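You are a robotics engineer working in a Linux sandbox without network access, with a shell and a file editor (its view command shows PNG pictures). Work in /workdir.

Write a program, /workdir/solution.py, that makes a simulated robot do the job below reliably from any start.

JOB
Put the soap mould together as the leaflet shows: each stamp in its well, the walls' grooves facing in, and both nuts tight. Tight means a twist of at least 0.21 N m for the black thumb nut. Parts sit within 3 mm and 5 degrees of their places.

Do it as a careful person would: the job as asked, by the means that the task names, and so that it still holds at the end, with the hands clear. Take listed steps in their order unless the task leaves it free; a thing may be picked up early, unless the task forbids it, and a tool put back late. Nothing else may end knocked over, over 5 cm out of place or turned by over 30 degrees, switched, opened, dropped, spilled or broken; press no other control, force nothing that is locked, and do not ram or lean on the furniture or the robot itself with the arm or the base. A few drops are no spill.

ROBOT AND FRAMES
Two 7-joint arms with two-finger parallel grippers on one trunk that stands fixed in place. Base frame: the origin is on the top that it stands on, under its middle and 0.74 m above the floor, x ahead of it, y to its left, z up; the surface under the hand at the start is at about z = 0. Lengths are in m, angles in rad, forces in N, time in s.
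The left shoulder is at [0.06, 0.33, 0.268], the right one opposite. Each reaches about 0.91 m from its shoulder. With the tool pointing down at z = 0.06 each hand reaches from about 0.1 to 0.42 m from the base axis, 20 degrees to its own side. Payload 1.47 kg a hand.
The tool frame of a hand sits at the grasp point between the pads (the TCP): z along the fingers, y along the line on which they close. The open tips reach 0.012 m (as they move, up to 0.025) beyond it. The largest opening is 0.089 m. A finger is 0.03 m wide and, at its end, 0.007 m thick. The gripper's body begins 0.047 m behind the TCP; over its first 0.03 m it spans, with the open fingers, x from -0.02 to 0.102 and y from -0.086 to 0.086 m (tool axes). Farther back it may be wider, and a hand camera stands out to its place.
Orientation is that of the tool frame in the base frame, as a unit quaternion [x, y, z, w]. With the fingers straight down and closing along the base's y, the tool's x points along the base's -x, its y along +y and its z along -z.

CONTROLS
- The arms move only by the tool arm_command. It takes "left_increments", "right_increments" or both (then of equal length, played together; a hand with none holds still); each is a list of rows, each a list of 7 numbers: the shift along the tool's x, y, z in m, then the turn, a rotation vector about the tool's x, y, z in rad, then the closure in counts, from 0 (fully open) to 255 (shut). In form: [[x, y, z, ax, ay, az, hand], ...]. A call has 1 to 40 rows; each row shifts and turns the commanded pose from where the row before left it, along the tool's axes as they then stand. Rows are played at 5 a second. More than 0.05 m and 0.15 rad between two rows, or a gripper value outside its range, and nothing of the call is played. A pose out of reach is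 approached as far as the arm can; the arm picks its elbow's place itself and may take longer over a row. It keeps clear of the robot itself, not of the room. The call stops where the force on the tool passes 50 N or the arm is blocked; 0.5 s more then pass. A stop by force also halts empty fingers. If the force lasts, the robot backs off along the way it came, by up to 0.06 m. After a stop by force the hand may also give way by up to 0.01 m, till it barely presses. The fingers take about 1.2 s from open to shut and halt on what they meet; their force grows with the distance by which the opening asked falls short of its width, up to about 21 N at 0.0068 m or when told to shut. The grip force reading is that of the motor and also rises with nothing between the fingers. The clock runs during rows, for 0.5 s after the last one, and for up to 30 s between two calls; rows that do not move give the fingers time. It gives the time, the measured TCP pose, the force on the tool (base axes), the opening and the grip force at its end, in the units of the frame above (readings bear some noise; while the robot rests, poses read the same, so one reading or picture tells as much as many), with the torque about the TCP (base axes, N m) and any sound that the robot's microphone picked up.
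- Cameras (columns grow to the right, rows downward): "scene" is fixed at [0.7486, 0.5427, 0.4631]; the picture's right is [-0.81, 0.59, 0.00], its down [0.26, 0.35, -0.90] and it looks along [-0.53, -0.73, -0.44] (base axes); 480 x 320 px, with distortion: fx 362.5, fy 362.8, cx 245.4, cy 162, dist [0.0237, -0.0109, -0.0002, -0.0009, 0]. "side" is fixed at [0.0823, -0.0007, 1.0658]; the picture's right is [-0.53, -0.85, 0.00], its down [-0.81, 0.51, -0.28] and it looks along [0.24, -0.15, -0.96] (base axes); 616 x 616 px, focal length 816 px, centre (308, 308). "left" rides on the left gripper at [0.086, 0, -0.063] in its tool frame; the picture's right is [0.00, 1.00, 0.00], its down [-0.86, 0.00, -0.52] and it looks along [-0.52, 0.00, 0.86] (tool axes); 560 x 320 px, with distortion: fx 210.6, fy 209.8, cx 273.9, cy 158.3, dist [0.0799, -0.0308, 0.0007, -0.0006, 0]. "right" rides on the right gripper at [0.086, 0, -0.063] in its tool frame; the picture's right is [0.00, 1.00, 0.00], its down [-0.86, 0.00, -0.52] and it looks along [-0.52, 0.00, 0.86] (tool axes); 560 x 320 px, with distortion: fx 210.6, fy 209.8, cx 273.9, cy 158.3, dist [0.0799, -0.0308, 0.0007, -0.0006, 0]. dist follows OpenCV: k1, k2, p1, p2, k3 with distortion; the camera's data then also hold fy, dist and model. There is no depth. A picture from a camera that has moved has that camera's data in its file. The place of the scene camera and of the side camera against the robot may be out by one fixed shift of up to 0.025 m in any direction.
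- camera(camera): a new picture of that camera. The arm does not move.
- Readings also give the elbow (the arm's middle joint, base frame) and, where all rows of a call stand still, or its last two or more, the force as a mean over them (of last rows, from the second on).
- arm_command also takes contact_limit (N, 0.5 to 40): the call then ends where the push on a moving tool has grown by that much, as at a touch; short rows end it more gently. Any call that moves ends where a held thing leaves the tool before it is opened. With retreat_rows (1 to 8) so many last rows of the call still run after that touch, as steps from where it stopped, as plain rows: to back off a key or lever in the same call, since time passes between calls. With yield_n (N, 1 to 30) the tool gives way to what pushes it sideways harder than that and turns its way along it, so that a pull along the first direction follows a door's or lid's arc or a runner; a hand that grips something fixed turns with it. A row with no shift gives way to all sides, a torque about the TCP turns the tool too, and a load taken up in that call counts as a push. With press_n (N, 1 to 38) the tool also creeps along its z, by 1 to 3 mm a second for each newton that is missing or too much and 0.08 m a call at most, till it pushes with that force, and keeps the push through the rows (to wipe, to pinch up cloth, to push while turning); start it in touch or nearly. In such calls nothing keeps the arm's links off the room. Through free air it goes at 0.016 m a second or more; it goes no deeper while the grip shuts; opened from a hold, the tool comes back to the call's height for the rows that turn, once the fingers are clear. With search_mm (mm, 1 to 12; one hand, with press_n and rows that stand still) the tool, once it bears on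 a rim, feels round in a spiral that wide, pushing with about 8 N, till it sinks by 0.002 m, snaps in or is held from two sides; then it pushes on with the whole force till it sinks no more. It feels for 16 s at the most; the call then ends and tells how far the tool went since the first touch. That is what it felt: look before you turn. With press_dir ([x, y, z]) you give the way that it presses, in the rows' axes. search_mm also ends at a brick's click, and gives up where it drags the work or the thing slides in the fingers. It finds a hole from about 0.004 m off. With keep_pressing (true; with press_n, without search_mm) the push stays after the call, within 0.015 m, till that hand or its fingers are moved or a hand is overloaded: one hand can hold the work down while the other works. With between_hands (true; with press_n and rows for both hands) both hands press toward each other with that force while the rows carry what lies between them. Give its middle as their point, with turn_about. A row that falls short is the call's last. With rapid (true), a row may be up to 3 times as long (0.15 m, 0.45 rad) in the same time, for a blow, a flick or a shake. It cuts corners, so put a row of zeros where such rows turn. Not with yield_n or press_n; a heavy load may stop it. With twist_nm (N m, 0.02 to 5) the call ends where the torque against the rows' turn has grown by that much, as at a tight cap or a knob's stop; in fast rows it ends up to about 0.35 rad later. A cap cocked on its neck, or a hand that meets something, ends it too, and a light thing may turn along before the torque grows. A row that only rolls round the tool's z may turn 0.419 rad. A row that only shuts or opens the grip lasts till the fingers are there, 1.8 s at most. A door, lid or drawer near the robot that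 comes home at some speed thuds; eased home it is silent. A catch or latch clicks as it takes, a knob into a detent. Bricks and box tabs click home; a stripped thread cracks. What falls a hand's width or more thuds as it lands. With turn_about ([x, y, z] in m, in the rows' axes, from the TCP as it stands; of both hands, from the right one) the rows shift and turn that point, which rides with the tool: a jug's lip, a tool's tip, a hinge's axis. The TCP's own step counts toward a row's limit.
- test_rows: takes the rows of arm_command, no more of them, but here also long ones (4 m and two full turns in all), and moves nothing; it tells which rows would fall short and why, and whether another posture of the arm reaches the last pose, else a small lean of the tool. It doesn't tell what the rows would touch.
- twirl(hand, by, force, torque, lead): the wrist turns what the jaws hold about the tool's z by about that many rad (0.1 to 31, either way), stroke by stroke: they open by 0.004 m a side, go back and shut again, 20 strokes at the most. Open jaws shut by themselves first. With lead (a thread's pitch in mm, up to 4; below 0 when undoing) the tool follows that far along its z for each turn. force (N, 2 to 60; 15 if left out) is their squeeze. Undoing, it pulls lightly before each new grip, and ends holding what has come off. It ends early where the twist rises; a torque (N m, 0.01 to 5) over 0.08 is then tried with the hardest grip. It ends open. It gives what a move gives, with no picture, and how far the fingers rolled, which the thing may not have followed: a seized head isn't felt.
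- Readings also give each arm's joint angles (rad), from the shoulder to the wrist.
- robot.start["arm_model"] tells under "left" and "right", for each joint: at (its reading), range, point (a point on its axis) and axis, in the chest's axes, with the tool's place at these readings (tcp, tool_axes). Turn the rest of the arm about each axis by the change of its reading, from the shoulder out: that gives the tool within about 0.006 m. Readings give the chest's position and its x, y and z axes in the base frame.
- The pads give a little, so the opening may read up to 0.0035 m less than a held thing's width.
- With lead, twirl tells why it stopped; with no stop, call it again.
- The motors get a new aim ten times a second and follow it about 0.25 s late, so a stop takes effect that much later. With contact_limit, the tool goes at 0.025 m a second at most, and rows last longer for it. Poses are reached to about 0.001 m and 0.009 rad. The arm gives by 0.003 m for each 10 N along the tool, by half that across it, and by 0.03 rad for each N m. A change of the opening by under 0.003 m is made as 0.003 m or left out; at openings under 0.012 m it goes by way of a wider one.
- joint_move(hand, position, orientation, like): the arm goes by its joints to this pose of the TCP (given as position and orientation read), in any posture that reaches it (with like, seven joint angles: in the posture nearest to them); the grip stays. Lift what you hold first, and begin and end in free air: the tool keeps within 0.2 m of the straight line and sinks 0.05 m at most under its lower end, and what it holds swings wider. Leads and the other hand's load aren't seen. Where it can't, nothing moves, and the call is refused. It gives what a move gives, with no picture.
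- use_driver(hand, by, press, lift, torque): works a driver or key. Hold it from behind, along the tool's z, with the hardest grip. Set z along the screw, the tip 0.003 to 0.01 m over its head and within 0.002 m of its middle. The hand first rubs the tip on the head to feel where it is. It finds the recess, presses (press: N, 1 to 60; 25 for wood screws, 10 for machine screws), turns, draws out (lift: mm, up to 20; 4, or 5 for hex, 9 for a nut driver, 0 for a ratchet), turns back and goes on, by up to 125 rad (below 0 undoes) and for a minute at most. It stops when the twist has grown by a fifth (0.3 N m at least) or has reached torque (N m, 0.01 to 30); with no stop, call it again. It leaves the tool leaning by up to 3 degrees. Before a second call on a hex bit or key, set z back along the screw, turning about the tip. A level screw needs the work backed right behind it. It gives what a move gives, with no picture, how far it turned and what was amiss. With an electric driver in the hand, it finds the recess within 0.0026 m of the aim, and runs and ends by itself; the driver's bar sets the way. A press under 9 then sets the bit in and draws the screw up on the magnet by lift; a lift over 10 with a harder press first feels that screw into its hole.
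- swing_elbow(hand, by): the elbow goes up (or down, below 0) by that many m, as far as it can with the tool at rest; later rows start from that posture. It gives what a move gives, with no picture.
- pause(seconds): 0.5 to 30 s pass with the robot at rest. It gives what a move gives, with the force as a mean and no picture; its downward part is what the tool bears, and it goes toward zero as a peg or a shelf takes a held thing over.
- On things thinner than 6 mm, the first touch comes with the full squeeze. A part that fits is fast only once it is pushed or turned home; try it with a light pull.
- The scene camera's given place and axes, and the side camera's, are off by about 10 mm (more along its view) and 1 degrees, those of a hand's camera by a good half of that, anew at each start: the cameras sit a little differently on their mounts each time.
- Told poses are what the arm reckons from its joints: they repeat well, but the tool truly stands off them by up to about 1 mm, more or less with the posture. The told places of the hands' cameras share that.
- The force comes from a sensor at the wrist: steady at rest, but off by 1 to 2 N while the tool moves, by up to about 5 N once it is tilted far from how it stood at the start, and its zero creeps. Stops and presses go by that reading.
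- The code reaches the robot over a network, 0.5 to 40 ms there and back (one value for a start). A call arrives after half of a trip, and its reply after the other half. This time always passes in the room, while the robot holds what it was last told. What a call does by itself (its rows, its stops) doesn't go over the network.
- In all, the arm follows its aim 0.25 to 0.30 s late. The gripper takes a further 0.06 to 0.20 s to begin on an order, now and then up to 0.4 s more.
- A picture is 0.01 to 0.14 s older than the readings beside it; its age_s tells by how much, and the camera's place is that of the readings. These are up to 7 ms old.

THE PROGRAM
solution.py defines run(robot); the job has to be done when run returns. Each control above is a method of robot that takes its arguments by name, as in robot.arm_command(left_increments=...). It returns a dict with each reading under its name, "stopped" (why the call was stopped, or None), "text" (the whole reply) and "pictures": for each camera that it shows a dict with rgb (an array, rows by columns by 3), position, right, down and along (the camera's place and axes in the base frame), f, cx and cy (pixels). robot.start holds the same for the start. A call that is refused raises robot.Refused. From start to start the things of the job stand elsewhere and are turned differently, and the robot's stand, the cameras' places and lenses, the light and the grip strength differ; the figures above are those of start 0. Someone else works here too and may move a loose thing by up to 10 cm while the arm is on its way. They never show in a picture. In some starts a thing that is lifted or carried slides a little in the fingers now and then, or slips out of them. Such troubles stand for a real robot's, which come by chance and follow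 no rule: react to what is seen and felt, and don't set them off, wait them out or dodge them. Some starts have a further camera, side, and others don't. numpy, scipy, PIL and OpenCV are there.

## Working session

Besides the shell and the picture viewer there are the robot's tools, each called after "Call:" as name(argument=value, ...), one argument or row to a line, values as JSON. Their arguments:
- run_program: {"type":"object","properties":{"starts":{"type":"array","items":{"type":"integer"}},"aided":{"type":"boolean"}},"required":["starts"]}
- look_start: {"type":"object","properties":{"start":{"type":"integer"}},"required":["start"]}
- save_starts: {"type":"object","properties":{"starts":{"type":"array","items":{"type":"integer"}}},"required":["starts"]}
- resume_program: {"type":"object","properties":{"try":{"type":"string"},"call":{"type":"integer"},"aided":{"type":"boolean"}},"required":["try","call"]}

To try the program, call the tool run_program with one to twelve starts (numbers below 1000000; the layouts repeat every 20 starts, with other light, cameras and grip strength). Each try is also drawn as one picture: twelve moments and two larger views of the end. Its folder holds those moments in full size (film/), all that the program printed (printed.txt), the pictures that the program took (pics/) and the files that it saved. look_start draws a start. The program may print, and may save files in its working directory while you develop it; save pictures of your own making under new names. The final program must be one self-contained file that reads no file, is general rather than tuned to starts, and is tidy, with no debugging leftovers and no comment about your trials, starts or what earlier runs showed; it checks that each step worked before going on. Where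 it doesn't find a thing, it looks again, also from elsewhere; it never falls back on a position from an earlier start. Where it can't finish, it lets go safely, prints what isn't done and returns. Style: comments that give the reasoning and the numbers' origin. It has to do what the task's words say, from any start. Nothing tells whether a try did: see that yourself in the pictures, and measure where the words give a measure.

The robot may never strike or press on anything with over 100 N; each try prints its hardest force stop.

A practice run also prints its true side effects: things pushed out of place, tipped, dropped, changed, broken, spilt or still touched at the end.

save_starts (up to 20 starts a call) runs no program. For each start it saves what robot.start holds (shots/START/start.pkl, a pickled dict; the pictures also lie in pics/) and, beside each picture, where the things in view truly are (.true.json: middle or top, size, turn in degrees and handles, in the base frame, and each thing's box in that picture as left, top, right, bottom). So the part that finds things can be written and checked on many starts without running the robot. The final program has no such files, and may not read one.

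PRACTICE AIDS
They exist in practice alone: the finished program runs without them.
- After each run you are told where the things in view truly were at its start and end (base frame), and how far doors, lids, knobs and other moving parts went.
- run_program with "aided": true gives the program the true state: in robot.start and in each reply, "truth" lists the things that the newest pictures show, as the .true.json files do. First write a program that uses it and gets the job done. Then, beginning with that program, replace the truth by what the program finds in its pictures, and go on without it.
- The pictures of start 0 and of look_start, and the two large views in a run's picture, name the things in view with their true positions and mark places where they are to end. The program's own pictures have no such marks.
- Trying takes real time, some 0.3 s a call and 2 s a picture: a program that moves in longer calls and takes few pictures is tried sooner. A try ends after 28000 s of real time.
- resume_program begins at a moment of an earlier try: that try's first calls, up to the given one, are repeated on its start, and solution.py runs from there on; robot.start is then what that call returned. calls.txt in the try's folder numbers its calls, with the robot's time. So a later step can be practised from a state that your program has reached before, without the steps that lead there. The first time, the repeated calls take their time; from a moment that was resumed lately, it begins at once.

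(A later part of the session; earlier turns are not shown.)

```bash
cd /workdir && ls && wc -l src/* && cat build.sh
```

```text
__pycache__
a.txt
an.py
b.txt
ba0.py
ba1.py
build.sh
cal0_left.npy
col.pkl
col.py
col2.py
dev.py
ds.py
ed.py
exp1.py
final.py
geo.py
geo0.pkl
he.py
lg.py
lib0.py
main.py
mock.py
mont.py
mot.py
mot2.py
mount0.pkl
off.py
orth0.py
orth1.py
pics
prof.py
replay.txt
rl.py
runs
sh.py
shots
solution.py
src
src_019
src_020
st.py
start0
survey_exp.py
sv.py
syn.py
t1.py
t10.py
t11.py
t12.py
t13.py
t14.py
t2.py
t3.py
t4.py
t5.py
t6.py
t7.py
t8.py
t9.py
tri.py
truth.py
v
vlib.py
    73 src/10_head.py
   198 src/15_shapes.py
   116 src/16_parts.py
   205 src/20_view.py
   305 src/30_find.py
   294 src/50_hand.py
   165 src/55_grips.py
   671 src/60_job.py
  2027 total
cd /workdir; cat src/*.py > main.py; grep -v '# dev$' main.py > final.py
```

```bash
cd /workdir && cat src/10_head* src/15_shapes* src/16_parts*
```

```text
"""Puts the soap mould together in the leaflet's order."""
import itertools
from functools import cache

import cv2
import numpy as np
from scipy import fft
from scipy.spatial.transform import Rotation
import sys; sys.path.insert(0, '/workdir'); from dev import dev, recorder  # dev

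MM = 0.001
DEG = np.pi / 180
EX, EY, EZ = np.eye(3)


# --------------------------------------------------------------------------------------
# Poses are 4 x 4 matrices; lengths are in m.
# --------------------------------------------------------------------------------------

def shift(x=0.0, y=0.0, z=0.0):
    pose = np.eye(4)
    pose[:3, 3] = x, y, z
    return pose


def turn(axis, angle=1.0):
    pose = np.eye(4)
    pose[:3, :3] = cv2.Rodrigues(np.asarray(axis, float) * angle)[0]
    return pose


def step(six):
    """The pose that a shift and a rotation vector describe, as in a row of arm_command."""
    return shift(*six[:3]) @ turn(six[3:6])


def six_of(pose):
    return np.r_[pose[:3, 3], Rotation.from_matrix(pose[:3, :3]).as_rotvec()]


def inv(pose):
    return np.linalg.inv(pose)


def apply(pose, points):
    return np.asarray(points, float) @ pose[:3, :3].T + pose[:3, 3]


def unit(vectors):
    return vectors / np.maximum(np.linalg.norm(vectors, axis=-1, keepdims=True), 1e-12)


def yaw_of(pose):
    return np.arctan2(pose[1, 0], pose[0, 0])


def wrap(angle):
    return (angle + np.pi) % (2 * np.pi) - np.pi


def distance(first, second, lever=0.05):
    """How far two poses are apart, with their turn counted at the end of a lever."""
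    return np.linalg.norm(six_of(inv(first) @ second) * np.repeat([1, lever], 3))


def turned_about(pose, point, yaw):
    return shift(*point) @ turn(EZ, yaw) @ shift(*-point) @ pose


def pointing_down(position, yaw):
    """A tool pose with the fingers down and the camera's side (the tool's x) towards yaw."""
    return shift(*position) @ turn(EZ, yaw) @ turn(EX, np.pi)


# --------------------------------------------------------------------------------------
# Shapes
# --------------------------------------------------------------------------------------

class Box:
    def __init__(self, pose, half):
        self.pose, self.half = pose, np.asarray(half, float)

    @staticmethod
    def between(x, y, z):
        """A box from its ranges in mm."""
        ends = np.array([x, y, z], float) * MM
        return Box(shift(*ends.mean(1)), abs(ends[:, 1] - ends[:, 0]) / 2)

    def moved(self, pose):
        return Box(pose @ self.pose, self.half)

    def grown(self, margin):
        return Box(self.pose, self.half + margin)

    @property
    def top(self):
        return self.pose[2, 3] + abs(self.pose[2, :3]) @ self.half

    def corners(self):
        return apply(self.pose, (np.array(list(np.ndindex(2, 2, 2))) * 2 - 1) * self.half)

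    def hides(self, points, eye):
        to_box = inv(self.pose)
        start = apply(to_box, points)
        ray = apply(to_box, eye) - start + 1e-9
        first, second = (-self.half - start) / ray, (self.half - start) / ray
        enter, leave = np.minimum(first, second).max(1), np.maximum(first, second).min(1)
        return (leave > np.maximum(enter, 0)) & (enter < 1)


def clearance(boxes, others):
    """The least gap between two sets of boxes along their separating axes; below 0 they overlap."""
    if not len(boxes) or not len(others):
        return np.inf
    poses, halves = (np.array([getattr(box, name) for box in (*boxes, *others)]) for name in ("pose", "half"))
    first, second = np.indices((len(boxes), len(others))).reshape(2, -1) + [[0], [len(boxes)]]
    apart = poses[second, :3, 3] - poses[first, :3, 3]
    radii = np.linalg.norm(halves, axis=1)
    rough = np.linalg.norm(apart, axis=1) - radii[first] - radii[second]
    near = rough < 0.03
    if not near.any():
        return rough.min()
    first, second, apart = first[near], second[near], apart[near]
    a, b = poses[first, :3, :3].swapaxes(1, 2), poses[second, :3, :3].swapaxes(1, 2)
    axes = unit(np.concatenate([a, b, np.cross(a[:, :, None], b[:, None] + 1e-6).reshape(-1, 9, 3) + 1e-9], 1))
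    extent = sum((abs(axes @ own.swapaxes(1, 2)) * halves[index, None]).sum(2) for own, index in ((a, first), (b, second)))
    return (abs(np.einsum("nij,nj->ni", axes, apart)) - extent).max(1).min()


class Shape:
    """Edges to look for in pictures, and boxes that stand for the solid."""

    def __init__(self, spacing):
        self.spacing, self.rows, self.boxes, self.screens = spacing * MM, np.zeros((0, 13)), [], []

    def add(self, points, tangents, first, second, weight):
        """Edge points (mm) with the normals of the two faces that meet there."""
        columns = np.broadcast_arrays(np.asarray(points) * MM, unit(np.asarray(tangents, float)), first, second)
        self.rows = np.r_[self.rows, np.c_[np.hstack(columns), np.full(len(points), weight)]]

    def line(self, a, b, first=EZ, second=EZ, weight=1.0):
        a, b = np.array(a, float), np.array(b, float)
        count = max(1, int(np.linalg.norm(b - a) * MM / self.spacing))
        self.add(a + (b - a) * ((np.arange(count) + 0.5) / count)[:, None], b - a, first, second, weight)

    def polygon(self, corners, z, weight=1.0):
        for a, b in zip(corners, corners[1:] + corners[:1]):
            self.line([*a, z], [*b, z], weight=weight)

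    def rectangle(self, x, y, z, length, width):
        self.polygon([(x + a * length / 2, y + b * width / 2) for a, b in ((-1, -1), (1, -1), (1, 1), (-1, 1))], z)

    def circle(self, centre, radius, face=EZ, outer=False, weight=1.0, arc=(0, 360)):
        count = int(radius * MM * (arc[1] - arc[0]) * DEG / self.spacing)
        angles = (arc[0] + (arc[1] - arc[0]) * (np.arange(count) + 0.5) / count) * DEG
        out = np.c_[np.cos(angles), np.sin(angles), np.zeros(count)]
        self.add(np.array(centre) + radius * out, np.cross(EZ, out), face, out if outer else face, weight)

    def visible_edges(self, eye):
        points, tangents, first, second, weights = np.split(self.rows, [3, 6, 9, 12], axis=1)
        sight = unit(eye - points)
        keep = np.maximum((sight * first).sum(1), (sight * second).sum(1)) > 0.05
        for box in self.screens:
            keep[keep] = ~box.hides(points[keep] + 1.5 * MM * sight[keep], eye)
        return points[keep], tangents[keep], weights[keep, 0]

    def outline(self, pose):
        """The edges that a pose puts into the x-y plane."""
        points, tangents = apply(pose, self.rows[:, :3]), self.rows[:, 3:6] @ pose[:3, :3].T
        keep = (abs(points[:, 2]) < 0.1 * MM) & (abs(tangents[:, 2]) < 0.1)
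        return points[keep], tangents[keep], self.rows[keep, 12]


# All sizes are in mm, measured in close-up pictures. The base's frame lies in the middle of its
# top face, with x along it.
BASE_TOP, FELT, BIN_TOP = 33 * MM, 8 * MM, 70 * MM
WELL_X, WELL_Y, WELL_DEPTH = 62, 27, 5
POST_TOP, STUD_X, COLLAR_TOP, STUD_TOP = 38, 132, 40.5, 60


def base_shape():
    shape = Shape(3)
    shape.rectangle(0, 0, 0, 296, 152)
    for a in (-1, 1):
        for x in (-WELL_X, 0, WELL_X):
            # A well's rim blurs into the edge of its floor, so it counts for little.
            shape.circle([x, a * WELL_Y, 0], 19, weight=0.3)
        shape.circle([a * STUD_X, 0, COLLAR_TOP], 9, weight=1.5)
        shape.screens += [Box.between([a * 123, a * 141], [-9, 9], [0, COLLAR_TOP - 1]),
                          Box.between([a * 128, a * 136], [-4, 4], [0, STUD_TOP])]
        for b in (-1, 1):
            peg = [(83.1, 44.1), (90.1, 44.1), (90.1, 51.1), (83.1, 51.1)]
            angle = [(90.6, 51.6), (101.6, 51.6), (101.6, 41.2), (105.6, 41.2),
                     (105.6, 66.6), (80.2, 66.6), (80.2, 62.6), (90.6, 62.6)]
            for corners in (peg, angle):
                shape.polygon([(a * x, b * y) for x, y in corners], POST_TOP)
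            shape.screens.append(Box.between([a * 79.5, a * 106], [b * 40.5, b * 67], [0, POST_TOP - 0.5]))
    # The slab comes twice: up to the wells' floors, and up to its top.
    shape.boxes = shape.screens + [Box.between([-148, 148], [-76, 76], [-BASE_TOP / MM, top]) for top in (-WELL_DEPTH, 0)]
    return shape


def leaflet_shape():
    """An A3 sheet with x up its slope, and the stand behind it."""
    shape = Shape(6)
    shape.rectangle(0, 0, 0, 296, 418)
    shape.boxes = [Box.between([-150, 150], [-212, 212], [-150, 0])]
    return shape


def board_shape(length, width, pegs, peg_size, peg_top):
    """The rack or the tray, about the middle of its felt, with the pegs that parts stand between or lie on."""
    shape = Shape(3)
    shape.rectangle(0, 0, 0, length, width)
    shape.boxes = [Box.between([-length / 2 - 4, length / 2 + 4], [-width / 2 - 4, width / 2 + 4], [-FELT / MM, 0])]
    for x, y in pegs:
        shape.rectangle(x, y, peg_top, *peg_size)
        shape.boxes.append(Box(shift(x * MM, y * MM), np.r_[np.divide(peg_size, 2), peg_top] * MM))
    return shape


def bin_shape():
    """The bin of cloths, about the middle of its rim. Their folds pass for stamps and nuts."""
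    shape = Shape(3)
    shape.rectangle(0, 0, 0, 198, 138)
    shape.rectangle(0, 0, 0, 190, 130)
    shape.boxes = [Box.between([-101, 101], [-71, 71], [-BIN_TOP / MM, 5])]
    return shape


BASE, LEAFLET, BIN = base_shape(), leaflet_shape(), bin_shape()
RACK_ROWS = ((98, 6, 105), (98, 6, 29), (46, 9, 99), (46, 9, 29), (-6, 6, 71), (-58, 9, 67), (-110, 9, 67))
RACK = board_shape(260, 250, [(x + a * half, b * y) for x, half, y in RACK_ROWS for a in (-1, 1) for b in (-1, 1)], (6, 12), 12)
TRAY = board_shape(290, 180, [(-70, -64), (70, -64)], (10, 40), 8)
LEAFLET_SLOPE = turn(EY, -60 * DEG)


def tip_reach(opening):
    """How far the tips reach beyond the TCP; they swing back as the jaws open (felt on the table)."""
    return np.interp(opening, [0.010, 0.037, 0.054, 0.072, 0.089], [0.025, 0.0242, 0.022, 0.018, 0.012])


@cache
def finger_boxes(opening):
    half, tip = max(opening, 0) / 2 / MM, tip_reach(opening) / MM
    boxes = []
    for side in (-1, 1):
        boxes += [Box.between([-15.5, 15.5], [side * half, side * (half + 7)], [tip - 16, tip]),
                  Box.between([-8, 8], [side * half, side * (half + 14)], [tip - 45, tip - 7.5]),     # a rib on its back
                  Box.between([-15.5, 15.5], [side * half, side * (half + 12)], [tip - 45, tip - 16]),
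                  Box.between([-15.5, 15.5], [side * half, side * (half + 20)], [tip - 62, tip - 45]),
                  Box.between([-15.5, 15.5], [side * (half + 5), side * (half + 42)], [tip - 85, tip - 58])]
    return boxes


CAMERA_BOX = Box.between([15, 103], [-15, 15], [-80, -47])
BODY_BOXES = [Box.between([-38, 38], [-50, 50], [-150, -60]), Box.between([-45, 45], [-45, 45], [-290, -150])]


def gripper_boxes(opening):
    """The fingers, the camera on its arm, the gripper's body and the wrist, in the tool's frame."""
    return finger_boxes(opening) + [CAMERA_BOX] + BODY_BOXES


def moved(boxes, pose):
    return [box.moved(pose) for box in boxes]


def lowest(boxes):
    return min(2 * box.pose[2, 3] - box.top for box in boxes)


CUT = 2.6       # half the width of a groove or slot


def plate_shape(length, thickness, grooves=(), slots=(), slot_side=1):
    """A wall or divider, 40 high, about its middle. Grooves are on +y; slots reach half way."""
    a, b, shape = length / 2, thickness / 2, Shape(1.5)
    for up in (-1, 1):
        z, face = 20 * up, up * EZ
        through = list(slots) if up == slot_side else []
        for side in (-1, 1):
            cuts = through + list(grooves if side > 0 else [])
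            ends = [-a] + [x + s * CUT for x in cuts for s in (-1, 1)] + [a]
            for begin, end in zip(ends[::2], ends[1::2]):
                shape.line([begin, side * b, z], [end, side * b, z], face, side * EY, 0.4)
            shape.line([side * a, -b, z], [side * a, b, z], face, side * EX, 1.5)
            shape.line([up * a, side * b, -20], [up * a, side * b, 20], up * EX, side * EY, 0.6)
            for x in grooves:
                shape.line([x + side * CUT, b - 4, z], [x + side * CUT, b, z], face, face, 1.5)
            for x in through:
                shape.line([x + side * CUT, -b, z], [x + side * CUT, b, z], face, face, 1.5)
            for x in slots:
                shape.line([x + up * CUT, side * b, 0], [x + up * CUT, side * b, 20 * slot_side],
                           side * EY, side * EY, 0.6)
        for x in grooves:
            shape.line([x - CUT, b - 4, z], [x + CUT, b - 4, z], face, face)
            shape.line([x + up * CUT, b, -20], [x + up * CUT, b, 20], EY, EY, 0.6)
    shape.boxes = [Box.between([-a, a], [-b, b], [-20, 20])]
    return shape


def disc_shape(radius, height, hole=0):
    shape = Shape(1.5)
    for up in (-1, 1):
        shape.circle([0, 0, up * height / 2], radius, up * EZ, outer=True)
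        if hole:
            shape.circle([0, 0, up * height / 2], hole, up * EZ)
    # Three boxes turned against each other stand for the round.
    box = Box.between([-0.93 * radius, 0.93 * radius], [-radius / 2, radius / 2], [-height / 2, height / 2])
    shape.boxes = [box.moved(turn(EZ, angle * DEG)) for angle in (0, 60, 120)]
    return shape


def bar_shape():
    shape = Shape(2)
    for up in (-1, 1):
        for side in (-1, 1):
            shape.line([-121, side * 7, 6 * up], [121, side * 7, 6 * up], up * EZ, side * EY, 0.5)
            shape.circle([side * STUD_X, 0, 6 * up], 13, up * EZ, outer=True,
                         arc=(-145, 145) if side > 0 else (35, 325))
            shape.circle([side * STUD_X, 0, 6 * up], 4.6, up * EZ, weight=1.5)
    shape.boxes = [Box.between([-121, 121], [-7, 7], [-6, 6]),
                   Box.between([-145, -119], [-12, 12], [-6, 6]), Box.between([119, 145], [-12, 12], [-6, 6])]
    return shape


class Kind:
    """A sort of part, with its frame in its middle.

    'colour' has the ranges of hue (degrees), saturation (%) and value that it shows in light and
    shade. A half turn about an axis in 'same' changes nothing, one about 'twin' only its grooves
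    or slots. Its 'seats' are x, y, z and yaw on the base; it meets its guides 'entry' above them.
    """

    def __init__(self, name, size, shape, colour, seats, entry, same=(), twin=None):
        self.name, self.shape, self.colour, self.entry = name, shape, np.array(colour, float), entry * MM
        self.size = self.length, self.width, self.height = np.array(size) * MM
        self.seats = [shift(x * MM, y * MM, z * MM) @ turn(EZ, yaw * DEG) for x, y, z, yaw in seats]
        self.round = self.length == self.width
        self.twins = [np.eye(4)] + ([] if twin is None else [turn(twin, np.pi)])
        self.alike = [np.eye(4)] + [turn(axis, np.pi) for axis in same]
        if self.round:
            self.alike = [flip @ turn(EZ, yaw * DEG) for flip in self.alike for yaw in range(0, 360, 15)]
        # Points just inside the solid, where its colour is to be seen.
        t = np.linspace(-1, 1, 12, endpoint=False)
        x, y = (0.3 * np.cos(np.pi * t), 0.3 * np.sin(np.pi * t)) if self.round else (0.4 * t, 0 * t)
        self.core = np.array([(a * self.length, b * self.width, side * (self.height / 2 - 1.5 * MM))
                              for a, b in zip(x, y) for side in (-1, 1)])

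    def coloured(self, rgb):
        hue, saturation, value = np.moveaxis(cv2.cvtColor(np.float32(rgb), cv2.COLOR_RGB2HSV), -1, 0)
        # In the dark, grain and a colour cast make anything look saturated, so there it counts for less.
        saturation = 100 * saturation * value / (value + 30)
        low, high = self.colour.T
        return (((hue - low[0]) % 360 <= high[0] - low[0]) & (low[1] <= saturation)
                & (saturation <= high[1]) & (low[2] <= value) & (value <= high[2]))

    def below_middle(self, pose):
        """How far the part reaches under its middle."""
        up = abs(pose[2, :3])
        return (np.hypot(*up[:2]) * self.width + up[2] * self.height if self.round else up @ self.size) / 2


def stamp_kind(name, colour, x):
    seats = [(x, side * WELL_Y, 14.5 / 2 - WELL_DEPTH, 0) for side in (-1, 1)]
    return Kind(name + " stamp", (36, 36, 14.5), disc_shape(17.75, 14.5), colour, seats, WELL_DEPTH)


# The leaflet has the lavender stamps on the left, the pine in the middle and the honey on the right.
STAMPS = [stamp_kind("lavender", [(245, 345), (13, 50), (30, 255)], -WELL_X),
          stamp_kind("pine", [(70, 160), (19, 55), (20, 190)], 0),
          stamp_kind("honey", [(31, 58), (45, 100), (55, 255)], WELL_X)]
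WOOD = [(18, 50), (14, 58), (55, 255)]
LONG_WALL = Kind("long wall", (180, 10, 40), plate_shape(180, 10, grooves=(-31, 31)), WOOD,
                 [(0, -57, 20, 0), (0, 57, 20, 180)], POST_TOP, same=[EY], twin=EZ)
SHORT_WALL = Kind("short wall", (102, 10, 40), plate_shape(102, 10, grooves=(0,)), WOOD,
                  [(96, 0, 20, 90), (-96, 0, 20, -90)], POST_TOP, same=[EY], twin=EZ)
LONG_DIVIDER = Kind("long divider", (189, 4, 40), plate_shape(189, 4, slots=(-31, 31)), [(0, 360), (0, 36), (75, 255)],
                    [(0, 0, 20, 0)], 40, same=[EZ], twin=EX)
CROSS_DIVIDER = Kind("cross divider", (111, 4, 40), plate_shape(111, 4, slots=(0,), slot_side=-1),
                     [(195, 235), (11, 60), (40, 255)], [(31, 0, 20, 90), (-31, 0, 20, 90)], 40, same=[EZ], twin=EX)
BAR = Kind("clamp bar", (290, 14, 12), bar_shape(), [(-15, 11), (24, 100), (50, 255)],
           [(0, 0, 46, 0)], STUD_TOP - 40, same=[EX, EY, EZ])
NUT = Kind("thumb nut", (30, 30, 17), disc_shape(14.5, 17, 3.8), [(0, 360), (0, 30), (0, 130)],
           [(side * STUD_X, 0, 52 + 17 / 2, 0) for side in (-1, 1)], STUD_TOP - 52, same=[EX])
KINDS = STAMPS + [LONG_WALL, SHORT_WALL, LONG_DIVIDER, CROSS_DIVIDER, BAR, NUT]     # in the leaflet's order
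```

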